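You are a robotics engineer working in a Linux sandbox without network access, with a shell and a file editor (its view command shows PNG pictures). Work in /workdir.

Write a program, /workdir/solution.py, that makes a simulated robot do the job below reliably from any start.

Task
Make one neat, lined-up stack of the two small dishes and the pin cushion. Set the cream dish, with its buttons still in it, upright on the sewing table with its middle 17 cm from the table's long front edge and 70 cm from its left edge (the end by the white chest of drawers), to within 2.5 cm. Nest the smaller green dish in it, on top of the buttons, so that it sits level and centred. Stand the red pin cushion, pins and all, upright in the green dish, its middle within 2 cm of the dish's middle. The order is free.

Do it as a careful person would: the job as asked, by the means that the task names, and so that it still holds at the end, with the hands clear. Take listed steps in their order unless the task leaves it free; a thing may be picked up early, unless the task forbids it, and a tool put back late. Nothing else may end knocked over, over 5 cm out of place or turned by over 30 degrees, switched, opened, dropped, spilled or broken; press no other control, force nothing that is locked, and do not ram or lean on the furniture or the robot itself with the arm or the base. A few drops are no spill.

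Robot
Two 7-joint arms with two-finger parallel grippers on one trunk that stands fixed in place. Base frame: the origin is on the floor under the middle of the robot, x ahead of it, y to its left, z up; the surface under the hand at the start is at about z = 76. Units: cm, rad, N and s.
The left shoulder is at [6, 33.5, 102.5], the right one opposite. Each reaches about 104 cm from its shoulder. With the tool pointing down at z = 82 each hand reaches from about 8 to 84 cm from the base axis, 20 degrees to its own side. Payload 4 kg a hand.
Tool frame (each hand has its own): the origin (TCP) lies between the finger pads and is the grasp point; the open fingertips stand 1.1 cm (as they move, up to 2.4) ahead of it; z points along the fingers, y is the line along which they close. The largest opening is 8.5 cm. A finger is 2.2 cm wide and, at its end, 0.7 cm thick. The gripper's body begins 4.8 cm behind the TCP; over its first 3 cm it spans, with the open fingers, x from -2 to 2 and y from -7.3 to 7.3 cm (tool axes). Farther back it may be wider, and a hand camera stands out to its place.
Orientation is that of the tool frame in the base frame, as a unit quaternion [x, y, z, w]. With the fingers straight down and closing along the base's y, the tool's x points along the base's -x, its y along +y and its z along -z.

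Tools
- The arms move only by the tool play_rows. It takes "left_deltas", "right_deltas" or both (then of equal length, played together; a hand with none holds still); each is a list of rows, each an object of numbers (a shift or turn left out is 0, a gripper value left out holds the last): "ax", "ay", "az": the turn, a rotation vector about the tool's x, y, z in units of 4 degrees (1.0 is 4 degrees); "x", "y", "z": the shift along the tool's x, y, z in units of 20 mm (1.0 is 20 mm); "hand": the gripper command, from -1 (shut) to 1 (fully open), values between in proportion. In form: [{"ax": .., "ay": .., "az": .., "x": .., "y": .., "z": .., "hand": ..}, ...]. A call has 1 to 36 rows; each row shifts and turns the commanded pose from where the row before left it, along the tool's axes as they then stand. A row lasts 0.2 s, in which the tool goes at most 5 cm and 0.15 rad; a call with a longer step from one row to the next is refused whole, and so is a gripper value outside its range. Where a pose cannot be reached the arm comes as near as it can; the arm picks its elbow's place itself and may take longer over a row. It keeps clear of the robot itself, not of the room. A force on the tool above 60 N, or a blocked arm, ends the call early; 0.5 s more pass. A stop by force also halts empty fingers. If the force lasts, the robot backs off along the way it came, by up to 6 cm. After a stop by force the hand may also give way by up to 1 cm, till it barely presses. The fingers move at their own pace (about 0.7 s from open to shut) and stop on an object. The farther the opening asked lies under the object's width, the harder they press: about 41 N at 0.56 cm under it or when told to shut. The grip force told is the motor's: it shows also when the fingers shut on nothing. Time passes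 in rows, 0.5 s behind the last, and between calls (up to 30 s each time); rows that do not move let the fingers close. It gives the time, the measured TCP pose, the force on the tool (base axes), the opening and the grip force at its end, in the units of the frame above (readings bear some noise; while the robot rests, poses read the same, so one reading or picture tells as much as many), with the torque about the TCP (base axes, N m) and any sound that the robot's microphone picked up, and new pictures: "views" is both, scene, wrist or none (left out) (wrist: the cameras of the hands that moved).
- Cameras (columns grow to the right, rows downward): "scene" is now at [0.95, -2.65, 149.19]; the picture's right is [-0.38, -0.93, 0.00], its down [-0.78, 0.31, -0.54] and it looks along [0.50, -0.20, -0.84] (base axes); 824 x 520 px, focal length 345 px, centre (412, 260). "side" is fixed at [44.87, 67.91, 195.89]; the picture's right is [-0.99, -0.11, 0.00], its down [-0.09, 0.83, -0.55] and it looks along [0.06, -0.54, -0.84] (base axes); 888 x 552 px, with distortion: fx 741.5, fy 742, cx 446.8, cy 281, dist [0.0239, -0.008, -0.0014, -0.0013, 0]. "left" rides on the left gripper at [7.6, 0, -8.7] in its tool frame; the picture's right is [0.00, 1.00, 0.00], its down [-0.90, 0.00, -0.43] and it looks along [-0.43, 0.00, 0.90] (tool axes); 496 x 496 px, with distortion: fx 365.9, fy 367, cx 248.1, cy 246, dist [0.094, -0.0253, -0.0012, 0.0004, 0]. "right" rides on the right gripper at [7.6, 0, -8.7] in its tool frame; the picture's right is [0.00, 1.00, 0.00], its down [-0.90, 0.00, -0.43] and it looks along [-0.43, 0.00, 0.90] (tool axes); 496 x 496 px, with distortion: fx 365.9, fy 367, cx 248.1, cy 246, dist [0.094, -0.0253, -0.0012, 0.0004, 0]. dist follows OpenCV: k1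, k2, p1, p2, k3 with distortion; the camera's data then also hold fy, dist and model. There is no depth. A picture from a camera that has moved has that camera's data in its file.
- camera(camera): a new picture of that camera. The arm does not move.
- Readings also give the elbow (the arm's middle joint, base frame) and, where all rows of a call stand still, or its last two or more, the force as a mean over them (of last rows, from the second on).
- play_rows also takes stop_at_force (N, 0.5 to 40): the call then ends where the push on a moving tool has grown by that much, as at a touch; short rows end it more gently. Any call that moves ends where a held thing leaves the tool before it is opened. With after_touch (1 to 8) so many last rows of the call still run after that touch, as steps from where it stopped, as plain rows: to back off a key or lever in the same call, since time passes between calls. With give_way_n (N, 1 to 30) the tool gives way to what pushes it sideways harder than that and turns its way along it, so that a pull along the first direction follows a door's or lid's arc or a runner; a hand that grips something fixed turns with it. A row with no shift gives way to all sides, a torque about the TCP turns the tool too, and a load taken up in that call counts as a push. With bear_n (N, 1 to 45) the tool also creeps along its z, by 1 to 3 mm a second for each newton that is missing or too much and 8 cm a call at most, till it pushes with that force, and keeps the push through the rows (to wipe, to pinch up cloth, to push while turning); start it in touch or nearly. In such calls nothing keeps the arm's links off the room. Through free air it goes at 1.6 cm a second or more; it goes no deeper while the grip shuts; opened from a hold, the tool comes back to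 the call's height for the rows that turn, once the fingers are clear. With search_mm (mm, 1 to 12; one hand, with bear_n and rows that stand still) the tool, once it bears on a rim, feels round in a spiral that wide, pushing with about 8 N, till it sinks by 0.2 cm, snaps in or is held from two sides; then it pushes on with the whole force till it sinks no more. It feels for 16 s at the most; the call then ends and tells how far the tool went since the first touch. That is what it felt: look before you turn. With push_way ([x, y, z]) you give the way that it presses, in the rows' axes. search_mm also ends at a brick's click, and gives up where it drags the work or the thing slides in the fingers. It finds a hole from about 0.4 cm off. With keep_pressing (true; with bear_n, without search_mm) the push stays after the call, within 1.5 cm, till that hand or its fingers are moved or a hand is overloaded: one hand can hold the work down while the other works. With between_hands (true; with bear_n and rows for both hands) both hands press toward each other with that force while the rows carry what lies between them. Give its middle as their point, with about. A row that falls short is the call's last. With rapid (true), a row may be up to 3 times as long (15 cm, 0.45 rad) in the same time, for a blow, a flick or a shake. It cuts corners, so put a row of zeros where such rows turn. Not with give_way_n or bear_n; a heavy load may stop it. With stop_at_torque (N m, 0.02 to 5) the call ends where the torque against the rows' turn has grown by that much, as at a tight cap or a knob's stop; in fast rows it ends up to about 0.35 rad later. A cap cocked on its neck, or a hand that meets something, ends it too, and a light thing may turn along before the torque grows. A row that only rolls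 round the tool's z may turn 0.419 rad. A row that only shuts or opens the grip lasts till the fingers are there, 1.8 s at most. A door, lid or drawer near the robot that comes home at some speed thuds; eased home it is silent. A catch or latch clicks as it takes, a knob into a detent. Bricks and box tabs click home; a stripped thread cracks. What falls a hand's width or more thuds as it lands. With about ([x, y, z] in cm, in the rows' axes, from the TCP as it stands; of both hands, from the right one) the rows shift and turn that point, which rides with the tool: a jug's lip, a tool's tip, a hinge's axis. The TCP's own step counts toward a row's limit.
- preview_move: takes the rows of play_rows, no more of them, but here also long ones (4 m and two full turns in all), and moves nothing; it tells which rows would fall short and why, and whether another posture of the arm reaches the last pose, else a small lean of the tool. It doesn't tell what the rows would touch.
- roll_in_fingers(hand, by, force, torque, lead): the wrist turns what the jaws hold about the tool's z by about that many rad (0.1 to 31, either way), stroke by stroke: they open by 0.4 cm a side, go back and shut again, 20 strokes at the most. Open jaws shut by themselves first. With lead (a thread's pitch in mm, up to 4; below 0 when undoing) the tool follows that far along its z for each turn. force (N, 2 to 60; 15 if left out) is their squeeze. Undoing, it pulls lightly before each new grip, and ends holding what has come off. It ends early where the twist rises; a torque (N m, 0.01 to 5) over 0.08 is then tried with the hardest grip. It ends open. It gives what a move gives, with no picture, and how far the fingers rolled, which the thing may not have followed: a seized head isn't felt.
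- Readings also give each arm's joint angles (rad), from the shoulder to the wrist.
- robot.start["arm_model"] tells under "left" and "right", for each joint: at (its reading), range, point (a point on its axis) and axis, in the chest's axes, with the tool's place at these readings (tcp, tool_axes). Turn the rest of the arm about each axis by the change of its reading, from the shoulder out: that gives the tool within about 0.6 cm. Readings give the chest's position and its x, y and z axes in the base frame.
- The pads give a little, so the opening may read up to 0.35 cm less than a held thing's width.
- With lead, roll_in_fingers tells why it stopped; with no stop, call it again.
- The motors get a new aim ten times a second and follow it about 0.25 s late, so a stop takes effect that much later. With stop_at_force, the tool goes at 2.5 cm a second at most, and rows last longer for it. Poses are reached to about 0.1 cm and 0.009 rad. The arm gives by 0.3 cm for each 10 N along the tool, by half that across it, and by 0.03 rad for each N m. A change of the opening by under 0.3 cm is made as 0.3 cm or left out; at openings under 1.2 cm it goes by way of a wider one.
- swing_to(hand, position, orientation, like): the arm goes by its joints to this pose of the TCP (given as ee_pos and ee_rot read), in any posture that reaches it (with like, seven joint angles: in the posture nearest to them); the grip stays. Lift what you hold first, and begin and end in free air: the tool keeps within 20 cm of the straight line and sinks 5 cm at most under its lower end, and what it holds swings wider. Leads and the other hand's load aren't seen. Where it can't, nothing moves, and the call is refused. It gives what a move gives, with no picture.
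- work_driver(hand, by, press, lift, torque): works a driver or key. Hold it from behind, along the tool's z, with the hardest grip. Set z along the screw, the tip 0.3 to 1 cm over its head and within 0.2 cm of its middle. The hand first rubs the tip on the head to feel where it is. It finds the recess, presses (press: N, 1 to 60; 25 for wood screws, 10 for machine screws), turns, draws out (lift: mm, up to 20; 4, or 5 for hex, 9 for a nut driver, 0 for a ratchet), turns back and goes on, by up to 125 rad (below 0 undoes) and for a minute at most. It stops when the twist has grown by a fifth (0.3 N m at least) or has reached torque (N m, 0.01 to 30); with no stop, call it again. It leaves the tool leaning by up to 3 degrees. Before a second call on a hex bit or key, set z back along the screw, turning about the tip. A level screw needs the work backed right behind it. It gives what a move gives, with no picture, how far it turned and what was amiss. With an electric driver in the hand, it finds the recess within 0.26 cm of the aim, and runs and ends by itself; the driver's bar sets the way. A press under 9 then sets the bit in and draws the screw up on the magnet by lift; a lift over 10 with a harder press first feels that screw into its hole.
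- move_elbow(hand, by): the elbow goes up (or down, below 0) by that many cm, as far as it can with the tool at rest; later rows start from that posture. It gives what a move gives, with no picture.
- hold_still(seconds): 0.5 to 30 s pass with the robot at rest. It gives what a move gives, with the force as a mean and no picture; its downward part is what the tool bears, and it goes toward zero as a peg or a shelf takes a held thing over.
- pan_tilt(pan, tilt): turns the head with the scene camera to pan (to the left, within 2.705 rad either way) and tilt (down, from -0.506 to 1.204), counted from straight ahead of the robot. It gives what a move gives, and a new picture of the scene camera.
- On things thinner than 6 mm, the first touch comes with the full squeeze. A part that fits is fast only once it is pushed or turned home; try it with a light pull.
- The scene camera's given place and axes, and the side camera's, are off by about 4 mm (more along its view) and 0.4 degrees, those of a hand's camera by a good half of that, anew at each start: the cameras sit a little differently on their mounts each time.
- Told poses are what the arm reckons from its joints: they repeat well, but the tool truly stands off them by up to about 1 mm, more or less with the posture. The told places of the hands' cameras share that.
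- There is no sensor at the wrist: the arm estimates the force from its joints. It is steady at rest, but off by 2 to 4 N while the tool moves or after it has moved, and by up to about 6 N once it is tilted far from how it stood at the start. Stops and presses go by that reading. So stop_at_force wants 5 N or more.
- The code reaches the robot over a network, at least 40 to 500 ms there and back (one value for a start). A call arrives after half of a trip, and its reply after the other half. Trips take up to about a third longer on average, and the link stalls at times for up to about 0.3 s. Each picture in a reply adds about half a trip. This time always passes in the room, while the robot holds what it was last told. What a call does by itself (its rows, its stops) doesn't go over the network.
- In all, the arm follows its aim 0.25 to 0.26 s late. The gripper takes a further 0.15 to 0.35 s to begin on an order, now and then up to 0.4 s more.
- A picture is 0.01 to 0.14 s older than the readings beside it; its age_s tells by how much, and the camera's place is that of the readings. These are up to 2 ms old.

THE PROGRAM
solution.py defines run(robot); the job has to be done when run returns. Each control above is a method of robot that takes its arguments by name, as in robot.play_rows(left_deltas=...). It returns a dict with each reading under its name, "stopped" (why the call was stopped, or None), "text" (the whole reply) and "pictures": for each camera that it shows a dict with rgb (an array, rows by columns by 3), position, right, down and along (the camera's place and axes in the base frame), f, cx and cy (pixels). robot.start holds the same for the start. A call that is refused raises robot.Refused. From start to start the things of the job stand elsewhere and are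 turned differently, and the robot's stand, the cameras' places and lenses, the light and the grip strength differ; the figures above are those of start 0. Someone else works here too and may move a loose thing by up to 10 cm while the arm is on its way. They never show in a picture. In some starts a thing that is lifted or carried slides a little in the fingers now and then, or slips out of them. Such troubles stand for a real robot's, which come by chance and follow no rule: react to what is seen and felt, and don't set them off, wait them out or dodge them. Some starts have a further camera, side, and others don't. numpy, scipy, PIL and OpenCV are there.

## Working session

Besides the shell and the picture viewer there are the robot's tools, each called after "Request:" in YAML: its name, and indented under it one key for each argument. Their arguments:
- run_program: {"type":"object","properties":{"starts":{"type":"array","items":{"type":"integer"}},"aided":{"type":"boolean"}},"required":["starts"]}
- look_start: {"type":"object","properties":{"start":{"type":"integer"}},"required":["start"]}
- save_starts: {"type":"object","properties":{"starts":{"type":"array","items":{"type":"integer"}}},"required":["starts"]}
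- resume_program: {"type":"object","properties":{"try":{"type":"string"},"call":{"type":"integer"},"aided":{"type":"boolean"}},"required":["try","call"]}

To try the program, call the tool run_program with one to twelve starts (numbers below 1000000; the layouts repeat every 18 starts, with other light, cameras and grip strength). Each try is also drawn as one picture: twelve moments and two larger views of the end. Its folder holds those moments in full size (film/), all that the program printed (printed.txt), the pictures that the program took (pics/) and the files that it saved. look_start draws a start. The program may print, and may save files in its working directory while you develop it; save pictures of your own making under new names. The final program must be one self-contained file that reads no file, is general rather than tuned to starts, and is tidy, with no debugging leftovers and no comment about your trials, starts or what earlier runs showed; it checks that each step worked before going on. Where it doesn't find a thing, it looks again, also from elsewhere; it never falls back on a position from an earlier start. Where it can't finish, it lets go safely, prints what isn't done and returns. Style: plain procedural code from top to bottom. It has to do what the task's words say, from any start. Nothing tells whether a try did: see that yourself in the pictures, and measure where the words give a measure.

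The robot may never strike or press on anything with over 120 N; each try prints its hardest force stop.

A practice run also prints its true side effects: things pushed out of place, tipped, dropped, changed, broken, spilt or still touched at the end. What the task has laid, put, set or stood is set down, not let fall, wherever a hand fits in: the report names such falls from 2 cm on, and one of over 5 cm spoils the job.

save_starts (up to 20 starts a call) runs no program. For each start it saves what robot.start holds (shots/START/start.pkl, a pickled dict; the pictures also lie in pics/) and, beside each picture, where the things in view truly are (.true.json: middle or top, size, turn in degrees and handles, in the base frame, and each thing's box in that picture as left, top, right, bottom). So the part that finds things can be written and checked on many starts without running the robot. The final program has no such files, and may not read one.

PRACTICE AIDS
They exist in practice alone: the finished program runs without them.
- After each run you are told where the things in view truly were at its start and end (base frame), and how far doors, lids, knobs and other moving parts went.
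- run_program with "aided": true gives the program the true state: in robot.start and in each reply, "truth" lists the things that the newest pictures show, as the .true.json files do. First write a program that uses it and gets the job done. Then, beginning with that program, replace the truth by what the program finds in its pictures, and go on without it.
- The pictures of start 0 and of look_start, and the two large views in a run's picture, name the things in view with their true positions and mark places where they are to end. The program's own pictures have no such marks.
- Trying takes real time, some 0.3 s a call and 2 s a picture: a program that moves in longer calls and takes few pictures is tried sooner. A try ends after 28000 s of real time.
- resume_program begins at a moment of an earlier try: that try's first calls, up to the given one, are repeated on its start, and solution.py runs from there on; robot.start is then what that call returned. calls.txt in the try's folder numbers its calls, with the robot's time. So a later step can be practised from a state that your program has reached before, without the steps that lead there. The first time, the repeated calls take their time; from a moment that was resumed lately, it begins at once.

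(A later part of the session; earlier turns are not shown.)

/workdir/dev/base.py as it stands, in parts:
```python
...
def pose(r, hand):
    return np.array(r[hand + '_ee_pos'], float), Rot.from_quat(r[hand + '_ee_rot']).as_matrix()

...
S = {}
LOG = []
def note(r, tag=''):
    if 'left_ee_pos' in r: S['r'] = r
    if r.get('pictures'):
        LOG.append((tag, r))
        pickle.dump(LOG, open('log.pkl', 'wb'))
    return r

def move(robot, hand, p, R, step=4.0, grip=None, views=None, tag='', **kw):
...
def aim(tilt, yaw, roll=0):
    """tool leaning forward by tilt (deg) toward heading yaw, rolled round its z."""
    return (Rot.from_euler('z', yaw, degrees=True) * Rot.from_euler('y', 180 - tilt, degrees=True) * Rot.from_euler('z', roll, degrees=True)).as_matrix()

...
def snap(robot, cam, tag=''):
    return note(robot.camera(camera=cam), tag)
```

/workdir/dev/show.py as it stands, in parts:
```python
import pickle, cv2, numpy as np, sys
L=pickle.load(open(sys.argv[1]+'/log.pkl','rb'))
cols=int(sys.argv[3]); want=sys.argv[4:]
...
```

View /workdir/v/a.png

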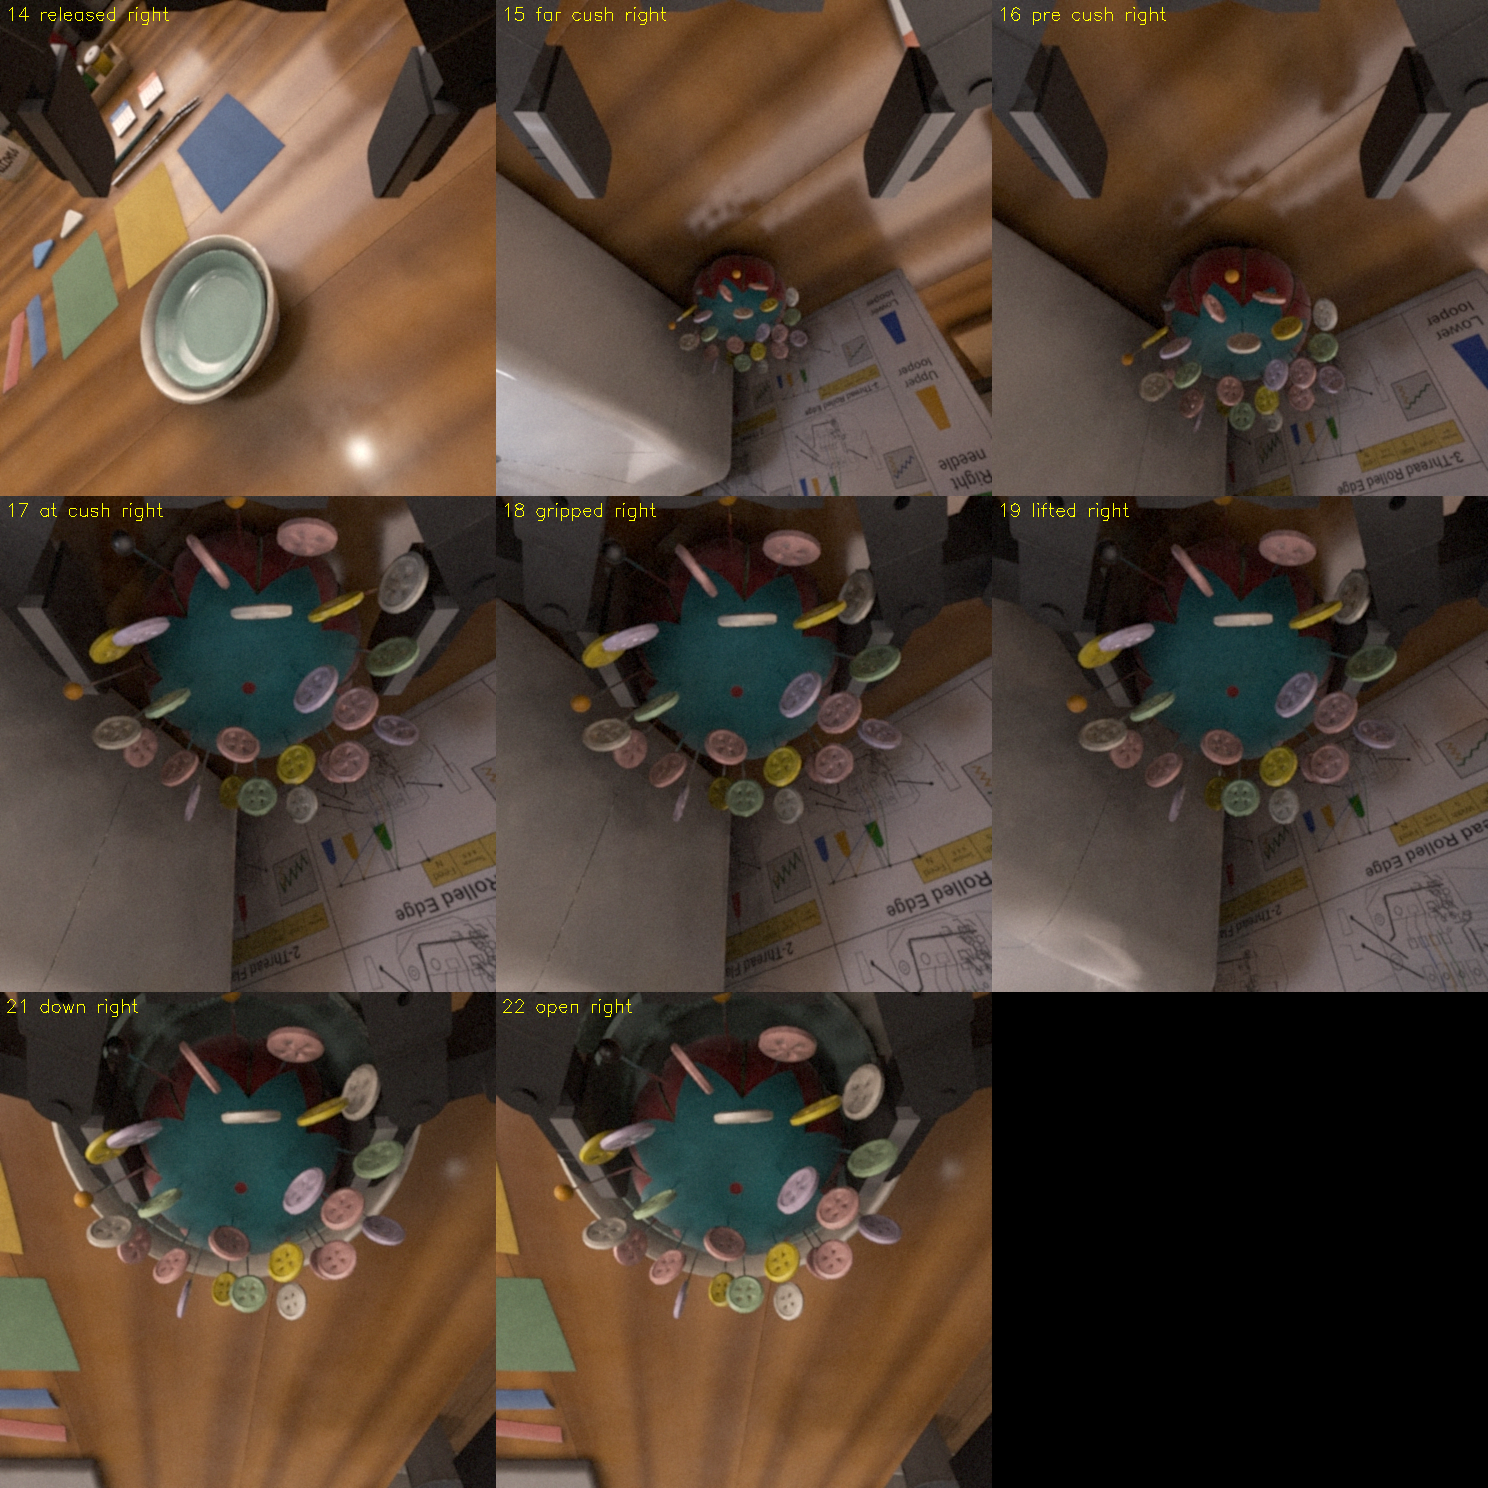

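```bash
cd /workdir
cat > dev/e4.py <<'E'
UP = np.array([0, 0, 1.0])
OUT = open('trace.txt', 'w')
def print(*a): OUT.write(' '.join(map(str, a)) + '\n'); OUT.flush()
def head(yaw): return np.array([np.cos(np.radians(yaw)), np.sin(np.radians(yaw)), 0])
def cmd(gap): return float(np.clip(gap / 8.5 * 2 - 1, -1, 1))
T = {}
def truth(robot, cam, tag):
    r = snap(robot, cam, tag)
    r['state'] = {k: v for k, v in S['r'].items() if k not in ('pictures', 'truth', 'text', 'state')}
    for t in r['truth']:
        if t['name'] in ('button dish', 'pin dish', 'pin cushion'):
            T[t['name']] = np.array(t['centre']); k = (t['name'], str(t['centre']), t['tilt'])
            if k not in S: S[k] = 1; print('   T', tag, t['name'], t['centre'], t['yaw'], t['tilt'])
def grip(robot, hand, gap):
    r = note(robot.play_rows(**{hand + '_deltas': [dict(hand=cmd(gap))]}))
    print('grip', gap, r[hand + '_finger_gap'], r[hand + '_gripper_force'], r[hand + '_contact_force'], r['stopped'])
def pinch(c, yaw, lean, r_mid, z_rim, depth, roll):
    R = aim(lean, yaw, roll)
    return np.array([c[0], c[1], z_rim]) - head(yaw) * r_mid + R[:, 2] * (depth - 2.4), R
def swing(robot, hand, p, R, like):
    r = note(robot.swing_to(hand=hand, position=[float(v) for v in p], orientation=[float(v) for v in Rot.from_matrix(R).as_quat()], like=like))
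    print('swing', r[hand + '_ee_pos'], r[hand + '_joint angles'], r['clock'])
def held(hand):
    return S['r'][hand + '_gripper_force'] > 2 and S['r'][hand + '_finger_gap'] > 0.25 and 'left the' not in str(S['r']['stopped'])
def carry(robot, hand, way, tag):
    for k, (p, R, step) in enumerate(way):
        r = move(robot, hand, p, R, step=step)
        truth(robot, hand, tag + ' held')
        if r['stopped'] or not held(hand):
            print('LOST', r['text']); return False
    return True
def fetch(robot, hand, name, geo, gap, yaw, roll):
    for back, g in [(20, 8.5), (10, 8.5), (3, gap)]:
        for _ in range(3):
            c = T[name]
            p, R = pinch(c, yaw, *geo, roll)
            move(robot, hand, p - R[:, 2] * back, R, grip=cmd(g)); truth(robot, hand, name + ' back%d' % back)
            if np.linalg.norm(c - T[name]) < 0.3: break
            print('MOVED')
    move(robot, hand, p, R, stop_at_force=8); truth(robot, hand, name + ' at')
    grip(robot, hand, 0)
    return p, R
def leave(robot, hand, gap, tag):
    grip(robot, hand, gap)
    p, R = pose(S['r'], hand)
    move(robot, hand, p - R[:, 2] * 3, R, step=0.4)
    move(robot, hand, p - R[:, 2] * 11, R, step=2, grip=1); truth(robot, hand, tag + ' left')
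CREAM = (23, 5.85, 79.65, 2.0); GREEN = (33, 4.85, 78.15, 1.3)
def run(robot):
    note(robot.start, 'start')
    goal = np.array([t for t in robot.start['truth'] if t['name'] == 'sewing table'][0]['top']) + [4.5, 40, 0]
    swing(robot, 'left', [28, 50, 108], aim(0, 0, -90), [-0.6, 0.0, 0, 1.8, 0, 1.3, 2.1])
    swing(robot, 'right', [28, -50, 108], aim(0, 0, 90), [-0.6, 0.0, 0, 1.8, 0, 1.3, 2.1])
    note(robot.pan_tilt(pan=0.45, tilt=0.95), 'scene corner')
    truth(robot, 'left', 'corner A')
    note(robot.pan_tilt(pan=0.0, tilt=0.85), 'scene things')
    move(robot, 'left', [40, 55, 102], aim(0, 0, -90)); truth(robot, 'left', 'corner B')
    for _ in range(3):
        p, R = fetch(robot, 'left', 'button dish', CREAM, 2.0, -10, -90)
        q, Q = pinch(goal, -30, *CREAM, -90)
        ok = carry(robot, 'left', [(p + UP * 2, R, 0.5), ((p + q) / 2 + UP * 2, aim(23, -20, -90), 2), (q + UP * 2, Q, 2)], 'cream')
        if ok: move(robot, 'left', q, Q, step=0.3, stop_at_force=6)
        leave(robot, 'left', 1.8, 'cream')
        if ok: break
    move(robot, 'left', [28, 50, 108], aim(0, 0, -90))
    q, Q = pinch(T['button dish'], 45, *GREEN, 90)
    move(robot, 'right', q - Q[:, 2] * 13, Q); truth(robot, 'right', 'cream check')
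    for _ in range(3):
        p, R = fetch(robot, 'right', 'pin dish', GREEN, 1.5, -10, 90)
        q, Q = pinch(T['button dish'], 45, *GREEN, 90)
        ok = carry(robot, 'right', [(p + UP * 2, R, 0.5), (q + UP * 2 + [13, -5, 0], Q, 2), (q + UP * 4.5 + [11, -4, 0], Q, 2), (q + UP * 4.5, Q, 2)], 'green')
        if ok: move(robot, 'right', q + UP * 2.9 + head(45) * 0.3, Q, step=0.3, stop_at_force=6)
        leave(robot, 'right', 1.0, 'green')
        if ok: break
    note(robot.pan_tilt(pan=0.0, tilt=0.85), 'scene nested')
    move(robot, 'right', pose(S['r'], 'right')[0] + UP * 12, pose(S['r'], 'right')[1])
    swing(robot, 'right', goal + [15, -4, 27], aim(62, -20, 180), [1.0, 0.6, 0.0, 1.8, -1.8, -1.1, 0.9])
    for _ in range(3):
        R = aim(62, -40, 180)
        for back, up in [(16, 14), (13, 7), (8, 1)]:
            for _ in range(3):
                P = T['pin cushion']
                p = np.array([P[0], P[1], 78.6]) - R[:, 2] * 0.7
                move(robot, 'right', p - head(-40) * back + UP * up, R); truth(robot, 'right', 'cushion back%d' % back)
                if np.linalg.norm(P - T['pin cushion']) < 0.3: break
                print('MOVED')
        move(robot, 'right', p - head(-40) * 6, R)
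        move(robot, 'right', p, R, stop_at_force=6); truth(robot, 'right', 'cushion at')
        grip(robot, 'right', 6.2); truth(robot, 'right', 'cushion gripped')
        G = T['pin dish']
        def at(c, z, yaw): return np.array([c[0], c[1], z]) - aim(62, yaw, 180)[:, 2] * 0.7, aim(62, yaw, 180), 2
        ok = carry(robot, 'right', [(p + UP * 1.7, R, 0.5), (p + UP * 1.7 - head(-40) * 14, R, 1.5), at(goal + [18, 2, 0], 80.3, 15), at(goal + [12, 0, 0], 80.3, 75), at(goal + [11, 0, 0], 83.3, 75), at(G, 83.3, 95)], 'cushion')
        if ok: move(robot, 'right', *at(G, 80.3, 95)[:2], step=0.3, stop_at_force=6)
        grip(robot, 'right', 7.6)
        p, R = pose(S['r'], 'right')
        move(robot, 'right', p - R[:, 2] * 6, R, step=0.5)
        move(robot, 'right', p - R[:, 2] * 10 + UP * 3, R, step=2, grip=1); truth(robot, 'right', 'cushion left')
        move(robot, 'right', p - R[:, 2] * 12 + UP * 10, R, step=2); truth(robot, 'right', 'cushion left high')
        if ok: break
    note(robot.pan_tilt(pan=0.0, tilt=0.85), 'scene end')
E
sed -i "s/^        pickle.dump(LOG, open('log.pkl', 'wb'))/        pass/" dev/base.py
cat dev/base.py dev/e4.py > solution.py; cat >> solution.py <<'E'
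run2 = run
def run(robot):
    try: run2(robot)
    finally: pickle.dump(LOG, open('log.pkl', 'wb'))
E
df -h /workdir | tail -1
```

```text
/dev/vda        252G  1.6G   80G   2% /
```

Request:
run_program:
  starts: [1,2,3,4,6,7]
  aided: true

```text
start 1: the program ran to its end; ended at 139 s after 86 calls; force stops 0; side effects: chalk was pushed out of place; swatch yellow was pushed out of place; jersey swatch was pushed out of place; picture: runs/006_start1/film.png
truly, at the start (base frame, cm): button dish middle [76.0, 19.0, 77.8], turned -90.0 degrees; sewing table top [33.5, -40.0, 76.0], turned -90.0 degrees; pin dish middle [69.4, -18.6, 77.1], turned -175.0 degrees; pin cushion middle [81.4, -23.5, 78.3], turned -90.0 degrees; foot pressure dial middle [75.8, -29.3, 101.8], turned to -0.0 degrees (shut -60.0, open 60.0); fabric offcut middle [54.5, 22.2, 76.1], its own corners [[49.7, 23.2, 76.1], [50.1, 20.8, 76.1], [59.3, 21.3, 76.1], [58.8, 23.8, 76.1]], 100% lying open; fabric offcut middle [54.4, 26.1, 76.1], its own corners [[50.0, 28.3, 76.1], [49.8, 25.8, 76.1], [58.8, 24.0, 76.1], [59.0, 26.5, 76.1]], 100% lying open; woven swatch middle [54.0, -8.1, 76.1], its own corners [[47.4, -4.1, 76.1], [48.0, -12.6, 76.1], [60.5, -12.0, 76.1], [59.9, -3.6, 76.1]], 100% lying open; jersey swatch middle [54.0, 14.4, 76.0], its own corners [[47.5, 18.5, 76.0], [47.9, 10.0, 76.0], [60.4, 10.3, 76.0], [60.0, 18.8, 76.0]], 100% lying open; needle bar middle [72.1, -38.8, 92.7], slid to 0.0 (shut 0.0, open 2.5); tailors chalk middle [65.3, 19.6, 76.3], turned -60.0 degrees; feed dog middle [72.0, -38.5, 86.9], slid to 0.0 (shut -0.3, open 0.3); pink thread middle [76.7, -39.5, 107.5]; red tension dial middle [69.0, -47.2, 102.6], turned to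 -0.0 degrees (shut -60.0, open 60.0); tailors chalk middle [65.3, 13.5, 76.3], turned -90.0 degrees; presser foot middle [73.8, -38.6, 88.7], slid to -0.0 (shut -0.1, open 0.5)
truly, at the end (base frame, cm): button dish middle [38.6, -0.1, 77.9], turned -107.0 degrees; sewing table top [33.5, -40.0, 76.0], turned -90.0 degrees; pin dish middle [38.5, 0.0, 78.2], turned -122.0 degrees; pin cushion middle [38.5, 0.2, 80.0], turned 45.0 degrees; button pin middle [38.5, -1.8, 82.3], turned 7.0 degrees; glass-head pin middle [39.0, -3.3, 81.4], turned 33.0 degrees; button pin middle [37.9, -2.6, 81.3], turned -7.0 degrees; button pin middle [39.3, -2.1, 81.4], turned -40.0 degrees; button pin middle [40.3, -1.2, 82.1], turned 33.0 degrees; glass-head pin middle [40.6, -2.3, 81.6], turned 46.0 degrees; button pin middle [37.3, -1.7, 81.5], turned 25.0 degrees; button pin middle [37.5, -0.6, 82.3], turned 55.0 degrees; button pin middle [36.4, -1.9, 80.9], turned 89.0 degrees; button pin middle [39.9, 0.0, 82.0], turned 34.0 degrees; button pin middle [36.1, -0.9, 81.4], turned 41.0 degrees; button pin middle [40.9, -0.6, 81.2], turned 56.0 degrees
truly, parts that move: foot pressure dial turns from -60 (shut) to 60 (open) degrees: -0 at the start, -0 to -0 on the way, -0 at the end; needle bar slides from 0 (shut) to 25 (open) mm: 0 at the start, 0 to 0 on the way, 0 at the end; feed dog slides from -3 (shut) to 3 (open) mm: 0 at the start, 0 to 0 on the way, 0 at the end; red tension dial turns from -60 (shut) to 60 (open) degrees: -0 at the start, -0 to -0 on the way, -0 at the end; presser foot slides from -1 (shut) to 5 (open) mm: -0 at the start, -0 to -0 on the way, -0 at the end; tweezer leg turns from 0 (shut) to 5 (open) degrees: -0 at the start, -0 to -0 on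 the way, -0 at the end; green tension dial turns from -60 (shut) to 60 (open) degrees: -0 at the start, -0 to -0 on the way, -0 at the end; yellow tension dial turns from -60 (shut) to 60 (open) degrees: -0 at the start, -0 to -0 on the way, -0 at the end

start 2: the program ran to its end; ended at 119 s after 86 calls; force stops 0; side effects: none; picture: runs/006_start2/film.png
truly, at the start (base frame, cm): button dish middle [86.0, 14.0, 77.8], turned -90.0 degrees; sewing table top [43.5, -45.0, 76.0], turned -90.0 degrees; pin dish middle [78.3, -20.8, 77.1], turned 97.0 degrees; pin cushion middle [91.4, -28.5, 78.3], turned -90.0 degrees; woven swatch middle [64.0, -13.1, 76.1], its own corners [[57.4, -9.1, 76.1], [58.0, -17.6, 76.1], [70.5, -17.0, 76.1], [69.9, -8.6, 76.1]], 100% lying open; needle air button middle [79.6, -39.0, 98.3], slid to -0.0 (shut 0.0, open 0.3)
truly, at the end (base frame, cm): button dish middle [47.8, -5.0, 77.8], turned -110.0 degrees; sewing table top [43.5, -45.0, 76.0], turned -90.0 degrees; pin dish middle [47.9, -4.9, 78.2], turned 142.0 degrees; pin cushion middle [47.9, -4.7, 80.0], turned 45.0 degrees; button pin middle [47.9, -6.6, 82.2], turned 7.0 degrees; glass-head pin middle [48.3, -8.2, 81.4], turned 32.0 degrees; button pin middle [47.3, -7.4, 81.3], turned -7.0 degrees; button pin middle [48.7, -6.9, 81.3], turned -40.0 degrees; button pin middle [49.7, -6.1, 82.1], turned 32.0 degrees; glass-head pin middle [50.0, -7.2, 81.6], turned 46.0 degrees; button pin middle [46.7, -6.5, 81.5], turned 24.0 degrees; button pin middle [46.8, -5.4, 82.3], turned 55.0 degrees; button pin middle [45.8, -6.7, 81.0], turned 88.0 degrees; button pin middle [49.3, -4.8, 81.9], turned 34.0 degrees; button pin middle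 [45.5, -5.8, 81.4], turned 41.0 degrees; button pin middle [50.3, -5.5, 81.2], turned 55.0 degrees
truly, parts that move: needle air button slides from 0 (shut) to 3 (open) mm: -0 at the start, -0 to -0 on the way, -0 at the end; tweezer leg turns from 0 (shut) to 5 (open) degrees: -0 at the start, -0 to -0 on the way, -0 at the end; foot pressure dial turns from -60 (shut) to 60 (open) degrees: -0 at the start, -0 to -0 on the way, -0 at the end

start 3: the program ran to its end; ended at 158 s after 120 calls; force stops 0; side effects: none; picture: runs/006_start3/film.png
truly, at the start (base frame, cm): button dish middle [86.0, 14.0, 77.8], turned -90.0 degrees; sewing table top [43.5, -45.0, 76.0], turned -90.0 degrees; pin dish middle [79.0, -24.0, 77.1], turned 155.0 degrees; pin cushion middle [91.4, -28.5, 78.3], turned -90.0 degrees; fabric offcut middle [64.5, 17.2, 76.1], its own corners [[59.7, 18.2, 76.1], [60.1, 15.8, 76.1], [69.3, 16.3, 76.1], [68.8, 18.8, 76.1]], 100% lying open; fabric offcut middle [64.4, 21.1, 76.1], its own corners [[60.0, 23.3, 76.1], [59.8, 20.8, 76.1], [68.8, 19.0, 76.1], [69.0, 21.5, 76.1]], 100% lying open; jersey swatch middle [64.0, 9.4, 76.0], its own corners [[57.5, 13.5, 76.0], [57.9, 5.0, 76.0], [70.4, 5.3, 76.0], [70.0, 13.8, 76.0]], 100% lying open; woven swatch middle [64.0, -13.1, 76.1], its own corners [[57.4, -9.1, 76.1], [58.0, -17.6, 76.1], [70.5, -17.0, 76.1], [69.9, -8.6, 76.1]], 100% lying open; woven swatch middle [64.5, -1.6, 76.1], its own corners [[58.6, 3.3, 76.1], [57.9, -5.1, 76.1], [70.3, -6.5, 76.1], [71.0, 1.9, 76.1]], 100% lying open; tailors chalk middle [75.2, 14.6, 76.3], turned -60.0 degrees; tailors chalk middle [75.3, 8.5, 76.3], turned -90.0 degrees
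truly, at the end (base frame, cm): button dish middle [47.9, -5.0, 77.8], turned -106.0 degrees; sewing table top [43.5, -45.0, 76.0], turned -90.0 degrees; pin dish middle [48.0, -5.1, 78.2], turned -146.0 degrees; pin cushion middle [48.0, -4.9, 80.0], turned 44.0 degrees; button pin middle [47.9, -6.8, 82.2], turned 6.0 degrees; glass-head pin middle [48.4, -8.4, 81.4], turned 31.0 degrees; button pin middle [47.3, -7.6, 81.3], turned -8.0 degrees; button pin middle [49.8, -6.3, 82.1], turned 31.0 degrees; button pin middle [48.7, -7.2, 81.3], turned -41.0 degrees; glass-head pin middle [50.0, -7.4, 81.6], turned 45.0 degrees; button pin middle [46.7, -6.7, 81.5], turned 23.0 degrees; button pin middle [46.9, -5.6, 82.3], turned 54.0 degrees; button pin middle [49.4, -5.1, 81.9], turned 33.0 degrees; button pin middle [45.9, -6.9, 80.8], turned 87.0 degrees; button pin middle [50.4, -5.7, 81.2], turned 54.0 degrees; button pin middle [45.6, -5.9, 81.4], turned 40.0 degrees
truly, parts that move: tweezer leg turns from 0 (shut) to 5 (open) degrees: -0 at the start, -0 to -0 on the way, -0 at the end; needle air button slides from 0 (shut) to 3 (open) mm: -0 at the start, -0 to -0 on the way, -0 at the end; foot pressure dial turns from -60 (shut) to 60 (open) degrees: -0 at the start, -0 to -0 on the way, -0 at the end; needle bar slides from 0 (shut) to 25 (open) mm: 0 at the start, 0 to 0 on the way, 0 at the end; presser foot slides from -1 (shut) to 5 (open) mm: -0 at the start, -0 to -0 on the way, -0 at the end

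start 4: the program ran to its end; ended at 122 s after 86 calls; force stops 0; side effects: none; picture: runs/006_start4/film.png
truly, at the start (base frame, cm): button dish middle [76.0, 19.0, 77.8], turned -90.0 degrees; sewing table top [33.5, -40.0, 76.0], turned -90.0 degrees; pin dish middle [67.5, -21.2, 77.1], turned -166.0 degrees; pin cushion middle [81.4, -23.5, 78.3], turned -90.0 degrees; needle air button middle [69.6, -34.0, 98.3], slid to -0.0 (shut 0.0, open 0.3); red tension dial middle [69.0, -47.2, 102.6], turned to -0.0 degrees (shut -60.0, open 60.0); needle bar middle [72.1, -38.8, 92.7], slid to 0.0 (shut 0.0, open 2.5); foot pressure dial middle [75.8, -29.3, 101.8], turned to -0.0 degrees (shut -60.0, open 60.0); green tension dial middle [69.0, -49.9, 102.6], turned to -0.0 degrees (shut -60.0, open 60.0); feed dog middle [72.0, -38.5, 86.9], slid to 0.0 (shut -0.3, open 0.3); presser foot middle [73.8, -38.6, 88.7], slid to -0.0 (shut -0.1, open 0.5); yellow tension dial middle [69.0, -52.5, 102.6], turned to -0.0 degrees (shut -60.0, open 60.0); pink thread middle [76.7, -39.5, 107.5]; woven swatch middle [54.0, -8.1, 76.1], its own corners [[47.4, -4.1, 76.1], [48.0, -12.6, 76.1], [60.5, -12.0, 76.1], [59.9, -3.6, 76.1]], 100% lying open; blue tension dial middle [69.0, -55.1, 102.6], turned to -0.0 degrees (shut -60.0, open 60.0); jersey swatch middle [54.0, 14.4, 76.0], its own corners [[47.5, 18.5, 76.0], [47.9, 10.0, 76.0], [60.4, 10.3, 76.0], [60.0, 18.8, 76.0]], 100% lying open
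truly, at the end (base frame, cm): button dish middle [37.7, -0.2, 77.8], turned -109.0 degrees; sewing table top [33.5, -40.0, 76.0], turned -90.0 degrees; pin dish middle [37.6, 0.0, 78.2], turned -110.0 degrees; pin cushion middle [37.5, 0.4, 80.0], turned 48.0 degrees; button pin middle [37.6, -1.6, 82.2], turned 9.0 degrees; glass-head pin middle [38.1, -3.1, 81.4], turned 35.0 degrees; button pin middle [37.0, -2.4, 81.3], turned -4.0 degrees; button pin middle [38.4, -1.9, 81.3], turned -37.0 degrees; button pin middle [39.4, -1.0, 82.1], turned 35.0 degrees; glass-head pin middle [39.7, -2.1, 81.6], turned 49.0 degrees; button pin middle [36.4, -1.6, 81.5], turned 27.0 degrees; button pin middle [36.5, -0.5, 82.3], turned 58.0 degrees; button pin middle [35.5, -1.8, 81.0], turned 91.0 degrees; button pin middle [39.0, 0.3, 81.9], turned 37.0 degrees; button pin middle [35.2, -0.9, 81.4], turned 43.0 degrees; button pin middle [40.0, -0.3, 81.2], turned 58.0 degrees
truly, parts that move: needle air button slides from 0 (shut) to 3 (open) mm: -0 at the start, -0 to -0 on the way, -0 at the end; red tension dial turns from -60 (shut) to 60 (open) degrees: -0 at the start, -0 to -0 on the way, -0 at the end; needle bar slides from 0 (shut) to 25 (open) mm: 0 at the start, 0 to 0 on the way, 0 at the end; foot pressure dial turns from -60 (shut) to 60 (open) degrees: -0 at the start, -0 to -0 on the way, -0 at the end; green tension dial turns from -60 (shut) to 60 (open) degrees: -0 at the start, -0 to -0 on the way, -0 at the end; feed dog slides from -3 (shut) to 3 (open) mm: 0 at the start, 0 to 0 on the way, 0 at the end; presser foot slides from -1 (shut) to 5 (open) mm: -0 at the start, -0 to -0 on the way, -0 at the end; yellow tension dial turns from -60 (shut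) to 60 (open) degrees: -0 at the start, -0 to -0 on the way, -0 at the end

start 6: the program ran to its end; ended at 169 s after 86 calls; force stops 0; side effects: none; picture: runs/006_start6/film.png
truly, at the start (base frame, cm): button dish middle [85.7, 16.6, 77.8], turned -97.0 degrees; sewing table top [43.5, -45.0, 76.0], turned -90.0 degrees; pin dish middle [79.2, -23.7, 77.1], turned 79.0 degrees; pin cushion middle [91.4, -28.4, 78.3], turned -90.0 degrees; needle air button middle [79.6, -39.0, 98.3], slid to -0.0 (shut 0.0, open 0.3); needle bar middle [82.1, -43.8, 92.7], slid to 0.0 (shut 0.0, open 2.5); woven swatch middle [64.0, -13.1, 76.1], its own corners [[57.4, -9.1, 76.1], [58.0, -17.6, 76.1], [70.5, -17.0, 76.1], [69.9, -8.6, 76.1]], 100% lying open; red tension dial middle [79.1, -52.2, 102.6], turned to -0.0 degrees (shut -60.0, open 60.0); foot pressure dial middle [85.8, -34.3, 101.8], turned to -0.0 degrees (shut -60.0, open 60.0); feed dog middle [82.0, -43.5, 86.9], slid to 0.0 (shut -0.3, open 0.3); green tension dial middle [79.1, -54.8, 102.6], turned to -0.0 degrees (shut -60.0, open 60.0); presser foot middle [83.9, -43.6, 88.7], slid to -0.0 (shut -0.1, open 0.5); yellow tension dial middle [79.1, -57.5, 102.6], turned to -0.0 degrees (shut -60.0, open 60.0); pink thread middle [86.7, -44.5, 107.5]; blue tension dial middle [79.1, -60.1, 102.6], turned to -0.0 degrees (shut -60.0, open 60.0); front cover middle [71.7, -58.0, 78.6], turned to 90.0 degrees (shut 0.0, open 90.0)
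truly, at the end (base frame, cm): button dish middle [47.8, -5.1, 77.8], turned -118.0 degrees; sewing table top [43.5, -45.0, 76.0], turned -90.0 degrees; pin dish middle [47.8, -5.4, 78.2], turned 137.0 degrees; pin cushion middle [47.8, -5.1, 80.0], turned 46.0 degrees; button pin middle [47.8, -7.0, 82.2], turned 7.0 degrees; glass-head pin middle [48.3, -8.6, 81.5], turned 33.0 degrees; button pin middle [47.2, -7.8, 81.2], turned -6.0 degrees; button pin middle [48.7, -7.3, 81.3], turned -39.0 degrees; button pin middle [49.6, -6.5, 82.1], turned 33.0 degrees; glass-head pin middle [49.9, -7.6, 81.6], turned 47.0 degrees; button pin middle [46.6, -6.9, 81.5], turned 25.0 degrees; button pin middle [46.8, -5.9, 82.3], turned 55.0 degrees; button pin middle [45.7, -7.2, 81.0], turned 89.0 degrees; button pin middle [49.3, -5.2, 81.9], turned 35.0 degrees; button pin middle [45.4, -6.2, 81.4], turned 41.0 degrees; button pin middle [50.3, -5.8, 81.2], turned 56.0 degrees
truly, parts that move: needle air button slides from 0 (shut) to 3 (open) mm: -0 at the start, -0 to -0 on the way, -0 at the end; needle bar slides from 0 (shut) to 25 (open) mm: 0 at the start, 0 to 0 on the way, 0 at the end; red tension dial turns from -60 (shut) to 60 (open) degrees: -0 at the start, -0 to -0 on the way, -0 at the end; foot pressure dial turns from -60 (shut) to 60 (open) degrees: -0 at the start, -0 to -0 on the way, -0 at the end; feed dog slides from -3 (shut) to 3 (open) mm: 0 at the start, 0 to 0 on the way, 0 at the end; green tension dial turns from -60 (shut) to 60 (open) degrees: -0 at the start, -0 to -0 on the way, -0 at the end; presser foot slides from -1 (shut) to 5 (open) mm: -0 at the start, -0 to -0 on the way, -0 at the end; yellow tension dial turns from -60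 (shut) to 60 (open) degrees: -0 at the start, -0 to -0 on the way, -0 at the end

start 7: the program ran to its end; ended at 135 s after 103 calls; force stops 0; side effects: none; picture: runs/006_start7/film.png
truly, at the start (base frame, cm): button dish middle [74.9, 26.1, 77.8], turned -88.0 degrees; sewing table top [33.5, -35.0, 76.0], turned -90.0 degrees; pin dish middle [69.5, -7.8, 77.1], turned -90.0 degrees; pin cushion middle [81.4, -18.5, 78.3], turned -90.0 degrees; jersey swatch middle [54.0, 19.4, 76.0], its own corners [[47.5, 23.5, 76.0], [47.9, 15.0, 76.0], [60.4, 15.3, 76.0], [60.0, 23.8, 76.0]], 100% lying open; fabric offcut middle [54.5, 27.2, 76.1], its own corners [[49.7, 28.2, 76.1], [50.1, 25.8, 76.1], [59.3, 26.3, 76.1], [58.8, 28.8, 76.1]], 100% lying open; fabric offcut middle [54.4, 31.1, 76.1], its own corners [[50.0, 33.3, 76.1], [49.8, 30.8, 76.1], [58.8, 29.0, 76.1], [59.0, 31.5, 76.1]], 100% lying open; woven swatch middle [54.5, 8.4, 76.1], its own corners [[48.6, 13.3, 76.1], [47.9, 4.9, 76.1], [60.3, 3.5, 76.1], [61.0, 11.9, 76.1]], 100% lying open; tailors chalk middle [65.3, 24.6, 76.3], turned -60.0 degrees; tailors chalk middle [65.3, 18.5, 76.3], turned -90.0 degrees; needle air button middle [69.6, -29.0, 98.3], slid to -0.0 (shut 0.0, open 0.3); foot pressure dial middle [75.8, -24.3, 101.8], turned to -0.0 degrees (shut -60.0, open 60.0); tweezers middle [63.8, 3.0, 76.4], turned -90.0 degrees; tweezer leg middle [63.2, 3.8, 76.4], turned to -0.0 degrees (shut 0.0, open 5.0); button middle [72.7, 25.3, 76.9], turned 112.0 degrees; lint brush middle [67.1, 6.8, 76.5], turned -85.0 degrees
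truly, at the end (base frame, cm): button dish middle [38.2, 4.7, 77.8], turned -110.0 degrees; sewing table top [33.5, -35.0, 76.0], turned -90.0 degrees; pin dish middle [38.0, 4.8, 78.2], turned -17.0 degrees; pin cushion middle [38.1, 4.5, 80.0], turned 47.0 degrees; button pin middle [38.1, 2.6, 82.2], turned 8.0 degrees; glass-head pin middle [38.6, 1.1, 81.3], turned 34.0 degrees; button pin middle [37.6, 1.8, 81.2], turned -6.0 degrees; button pin middle [39.9, 3.1, 82.1], turned 34.0 degrees; button pin middle [39.0, 2.2, 81.3], turned -38.0 degrees; glass-head pin middle [40.2, 2.0, 81.6], turned 48.0 degrees; button pin middle [36.9, 2.6, 81.5], turned 26.0 degrees; button pin middle [37.1, 3.7, 82.3], turned 56.0 degrees; button pin middle [39.5, 4.4, 81.9], turned 36.0 degrees; button pin middle [36.1, 2.4, 80.8], turned 90.0 degrees; button pin middle [35.7, 3.3, 81.4], turned 42.0 degrees; button pin middle [40.6, 3.8, 81.2], turned 57.0 degrees
truly, parts that move: needle air button slides from 0 (shut) to 3 (open) mm: -0 at the start, -0 to -0 on the way, -0 at the end; foot pressure dial turns from -60 (shut) to 60 (open) degrees: -0 at the start, -0 to -0 on the way, -0 at the end; tweezer leg turns from 0 (shut) to 5 (open) degrees: -0 at the start, -0 to -0 on the way, -0 at the end; red tension dial turns from -60 (shut) to 60 (open) degrees: -0 at the start, -0 to -0 on the way, -0 at the end; green tension dial turns from -60 (shut) to 60 (open) degrees: -0 at the start, -0 to -0 on the way, -0 at the end; feed dog slides from -3 (shut) to 3 (open) mm: 0 at the start, 0 to 0 on the way, 0 at the end; presser foot slides from -1 (shut) to 5 (open) mm: -0 at the start, -0 to -0 on the way, -0 at the end; yellow tension dial turns from -60 (shut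) to 60 (open) degrees: -0 at the start, -0 to -0 on the way, -0 at the end
```

```bash
cd /workdir
for s in 1 3 7; do echo == $s; grep -v "^\(left_\|right_\|chest\|head\|clock\)" runs/006_start$s/trace.txt | sed 's/ q \[.*\] t / t /' | grep -B1 -A4 "LOST\|MOVED" | cut -c1-200 | head -24; done; echo; grep -v "^\(left_\|right_\|chest\|head\|clock\)" runs/006_start1/trace.txt | sed 's/ q \[.*\] t / t /' | sed -n 7,24p | cut -c1-150; for s in 2 4 6; do echo == $s; grep "   T .*held" runs/006_start$s/trace.txt | awk '{printf "%s:%s ", $2, $NF}'; echo; done
```

```text
== 1
== 3
   T cream held button dish [81.6, 12.0, 77.8] -87.0 0
LOST clock: 28.3
left joints allow a turn about the tool's z of: [2.269, -5.236]
stopped in row 6 (left hand): the held thing left the tool; the commanded pose is now the measured one
grip 1.8 1.79 0.1 [-0.5, 0.3, 0.0] None
 left to [70.52 11.45 84.77] err [-0.03 -0.02 -0.07] rot 0.0 F [0.1, -0.8, -1.5] gap 1.79 0.1 None t 33.0
--
   T green held pin dish [73.4, -19.5, 77.1] 165.0 0
LOST clock: 80.2
right joints allow a turn about the tool's z of: [6.283, -2.793]
stopped in row 7 (right hand): the held thing left the tool; the commanded pose is now the measured one
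grip 1.0 0.99 0.1 [1.4, 1.8, 0.4] None
 right to [ 62.11 -18.08  83.55] err [-0.   -0.   -0.06] rot 0.0 F [1.8, 1.5, -0.8] gap 0.99 0.0 None t 84.2
== 7
   T green held pin dish [63.7, -5.1, 77.5] -78.0 6
LOST clock: 60.4
right joints allow a turn about the tool's z of: [2.967, -4.712]
stopped in row 6 (right hand): the held thing left the tool; the commanded pose is now the measured one
grip 1.0 0.99 0.0 [0.9, -1.6, -1.0] None
 right to [52.4  -5.74 83.6 ] err [-0.01 -0.05  0.05] rot 0.0 F [-0.1, -1.1, -3.6] gap 0.99 0.2 None t 64.0

 left to [62.39 21.4  98.43] err [-0.09  0.02  0.01] rot 0.21 F [-1.3, 0.8, 0.8] gap 8.53 0.1 None t 16.3
 left to [66.24 20.72 89.22] err [ 0.03 -0.11  0.02] rot 0.28 F [-0.5, -0.8, 0.6] gap 8.53 0.0 None t 18.7
 left to [68.93 20.25 82.78] err [-0.05 -0.02  0.02] rot 0.42 F [-1.3, -0.4, 1.4] gap 1.96 0.1 None t 20.7
 left to [70.08 20.04 80.02] err [ 0.05  0.02 -0.02] rot 0.15 F [-1.8, 0.4, 0.2] gap 1.96 0.1 None t 23.0
grip 0 0.64 33.9 [-2.3, 1.2, 3.4] None
 left to [70.08 20.04 82.02] err [-0.03 -0.06 -0.15] rot 0.09 F [-1.5, -0.4, -0.2] gap 0.64 33.5 None t 26.9
   T cream held button dish [76.5, 19.0, 77.9] -89.0 2
 left to [51.44 11.52 82.02] err [ 0.03 -0.03  0.07] rot 0.54 F [-0.3, 0.3, 0.2] gap 0.6 34.0 None t 30.3
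   T cream held button dish [57.6, 9.4, 78.0] -98.0 3
 left to [32.8   3.   82.02] err [ 0.03 -0.02 -0.08] rot 0.47 F [-1.6, -0.4, 1.6] gap 0.6 33.7 None t 33.8
   T cream held button dish [38.6, 0.0, 78.1] -108.0 2
 left to [32.8   3.   80.02] err [ 0.01 -0.02  1.64] rot 0.61 F [-1.9, 0.5, 2.5] gap 0.64 34.4 stopped in row 4 (left hand): the force on the tool cha
grip 1.8 1.8 0.1 [-2.2, -0.3, 1.1] None
 left to [31.8   3.56 84.42] err [ 0.02 -0.07 -0.04] rot 0.0 F [-0.6, 0.0, 0.2] gap 1.8 0.1 None t 39.3
 left to [29.1   5.11 91.79] err [ 0.01  0.11 -0.02] rot 0.32 F [-0.5, -0.5, -0.3] gap 8.48 0.0 None t 41.0
   T cream left button dish [38.6, -0.1, 77.9] -107.0 0
 left to [ 28  50 108] err [-0.1  -0.07  0.21] rot 0.36 F [0.1, 0.5, -0.1] gap 8.53 0.1 None t 45.3
 right to [29.74 -8.96 89.98] err [-0.2  -6.78  3.14] rot 9.51 F [0.6, 0.7, -1.0] gap 8.53 0.0 None t 49.4
== 2
cream:2 cream:1 cream:1 green:1 green:2 green:1 green:1 cushion:0 cushion:0 cushion:0 cushion:0 cushion:0 cushion:0 
== 4
cream:2 cream:1 cream:1 green:1 green:1 green:1 green:1 cushion:0 cushion:1 cushion:1 cushion:1 cushion:1 cushion:1 
== 6
cream:1 cream:1 cream:1 green:1 green:1 green:1 green:0 cushion:0 cushion:0 cushion:0 cushion:0 cushion:0 cushion:1 
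```

```bash
cd /workdir
for s in 1 2 3 4 6 7; do python3 - $s <<'E'
import sys,re,numpy as np
for l in open(f'/workdir/runs/006_start{sys.argv[1]}/trace.txt'):
    m=re.search(r'err \[(.*?)\] rot (\S+)',l)
    if m and (np.abs(np.array(m[1].split(),float)).max()>0.5 or float(m[2])>1.2) and 'stopped' not in l or l.startswith('swing'): print(sys.argv[1],re.sub(r'F \[.*None','',l.strip())[:170])
E
done; python3 -c "
import pickle
print([(k,t) for k,(t,r) in enumerate(pickle.load(open('runs/006_start1/log.pkl','rb')))])"
cat > dev/showtag.py <<'E'
import pickle, cv2, numpy as np, sys, glob
out,cols,w=sys.argv[1],int(sys.argv[2]),int(sys.argv[3]); tags=sys.argv[4].split(',')
ims=[]
for d in sys.argv[5:]:
  L=pickle.load(open(d+'/log.pkl','rb'))
  for k,(tag,r) in enumerate(L):
    if tag not in tags and str(k) not in tags: continue
    for c,p in r['pictures'].items():
        im=p['rgb'][:,:,::-1].copy()
        im=cv2.resize(im,None,fx=w/im.shape[1],fy=w/im.shape[1],interpolation=cv2.INTER_AREA)
        cv2.putText(im,f'{d[9:]} {k} {tag}',(5,14),0,0.45,(0,255,255),1)
        ims.append(im)
h=max(i.shape[0] for i in ims)
rows=(len(ims)+cols-1)//cols
M=np.zeros((rows*h,cols*w,3),np.uint8)
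for k,im in enumerate(ims):
    M[k//cols*h:k//cols*h+im.shape[0],k%cols*w:k%cols*w+im.shape[1]]=im
cv2.imwrite(out,M)
E
python3 dev/showtag.py v/a.png 4 330 "corner A,corner B" runs/006_start*; python3 dev/showtag.py v/b.png 2 660 "scene corner,scene things" runs/006_start[17]
```

```text
1 swing [27.95, 50.03, 107.99] [-0.695, -0.077, -0.028, 1.824, -0.003, 1.391, 2.239] 2.8
1 swing [27.98, -50.04, 108.03] [-0.688, -0.077, -0.017, 1.822, -0.005, 1.393, 2.243] 5.9
1 right to [29.74 -8.96 89.98] err [-0.2  -6.78  3.14] rot 9.51  q [-1.019, -0.445, -1.049, 2.529, -1.11, 0.763, 2.976] t 49.4
1 right to [30.74 -8.   91.3 ] err [ 1.4   1.4  -2.84] rot 0.36  q [-1.384, -0.627, -1.627, 2.532, 1.408, -0.817, 0.271] t 81.3
1 swing [53.05, -3.94, 102.98] [1.028, 0.524, -0.045, 1.796, -1.838, -1.154, 0.92] 96.7
2 swing [28.01, 50.04, 108.03] [-0.541, -0.079, 0.115, 1.824, 0.005, 1.395, 2.229] 14.2
2 swing [27.98, -50.04, 108.01] [-0.66, -0.075, 0.007, 1.82, -0.003, 1.396, 2.241] 18.5
2 swing [63.04, -8.98, 102.99] [0.833, 0.555, 0.024, 1.74, -1.721, -0.953, 0.998] 85.5
3 swing [27.93, 49.99, 108.04] [-0.696, -0.075, -0.031, 1.82, -0.002, 1.396, 2.238] 2.7
3 swing [27.98, -49.95, 108.0] [-0.719, -0.073, -0.054, 1.819, -0.002, 1.398, 2.234] 5.9
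3 swing [63.04, -8.96, 102.98] [0.829, 0.553, 0.024, 1.738, -1.731, -0.946, 1.007] 120.3
4 swing [27.99, 49.99, 108.03] [-0.604, -0.077, 0.059, 1.822, 0.0, 1.396, 2.229] 2.7
4 swing [27.98, -49.99, 108.0] [-0.623, -0.077, 0.038, 1.822, 0.002, 1.396, 2.232] 7.4
4 right to [29.04 -8.96 89.98] err [-0.09 -8.82  3.96] rot 12.01  q [-0.501, -0.281, -0.719, 2.529, -0.799, 0.538, 2.581] t 44.2
4 right to [30.05 -7.86 91.3 ] err [ 2.79  2.75 -6.18] rot 0.54  q [-1.566, -0.62, -1.953, 2.527, 1.152, -0.714, 0.445] t 68.7
4 swing [53.0, -3.98, 102.96] [1.018, 0.524, -0.061, 1.799, -1.829, -1.161, 0.909] 85.0
6 swing [28.0, 50.0, 108.02] [-0.588, -0.077, 0.07, 1.822, 0.003, 1.396, 2.225] 14.5
6 swing [28.03, -49.96, 107.98] [-0.614, -0.075, 0.042, 1.82, 0.002, 1.398, 2.227] 19.0
6 swing [62.97, -9.03, 103.06] [0.833, 0.553, 0.026, 1.737, -1.733, -0.949, 1.011] 117.9
7 swing [27.95, 50.0, 108.04] [-0.688, -0.079, -0.021, 1.822, -0.002, 1.393, 2.234] 3.4
7 swing [27.99, -49.97, 108.05] [-0.634, -0.077, 0.028, 1.822, -0.002, 1.396, 2.234] 6.0
7 swing [52.99, 1.03, 102.97] [1.136, 0.602, 0.037, 1.646, -1.92, -1.178, 0.995] 99.0
[(0, 'start'), (1, 'scene corner'), (2, 'corner A'), (3, 'scene things'), (4, 'corner B'), (5, 'button dish back20'), (6, 'button dish back10'), (7, 'button dish back3'), (8, 'button dish at'), (9, 'cream held'), (10, 'cream held'), (11, 'cream held'), (12, 'cream left'), (13, 'cream check'), (14, 'pin dish back20'), (15, 'pin dish back10'), (16, 'pin dish back3'), (17, 'pin dish at'), (18, 'green held'), (19, 'green held'), (20, 'green held'), (21, 'green held'), (22, 'green left'), (23, 'scene nested'), (24, 'cushion back16'), (25, 'cushion back13'), (26, 'cushion back8'), (27, 'cushion at'), (28, 'cushion gripped'), (29, 'cushion held'), (30, 'cushion held'),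 (31, 'cushion held'), (32, 'cushion held'), (33, 'cushion held'), (34, 'cushion held'), (35, 'cushion left'), (36, 'cushion left high'), (37, 'scene end')]
```

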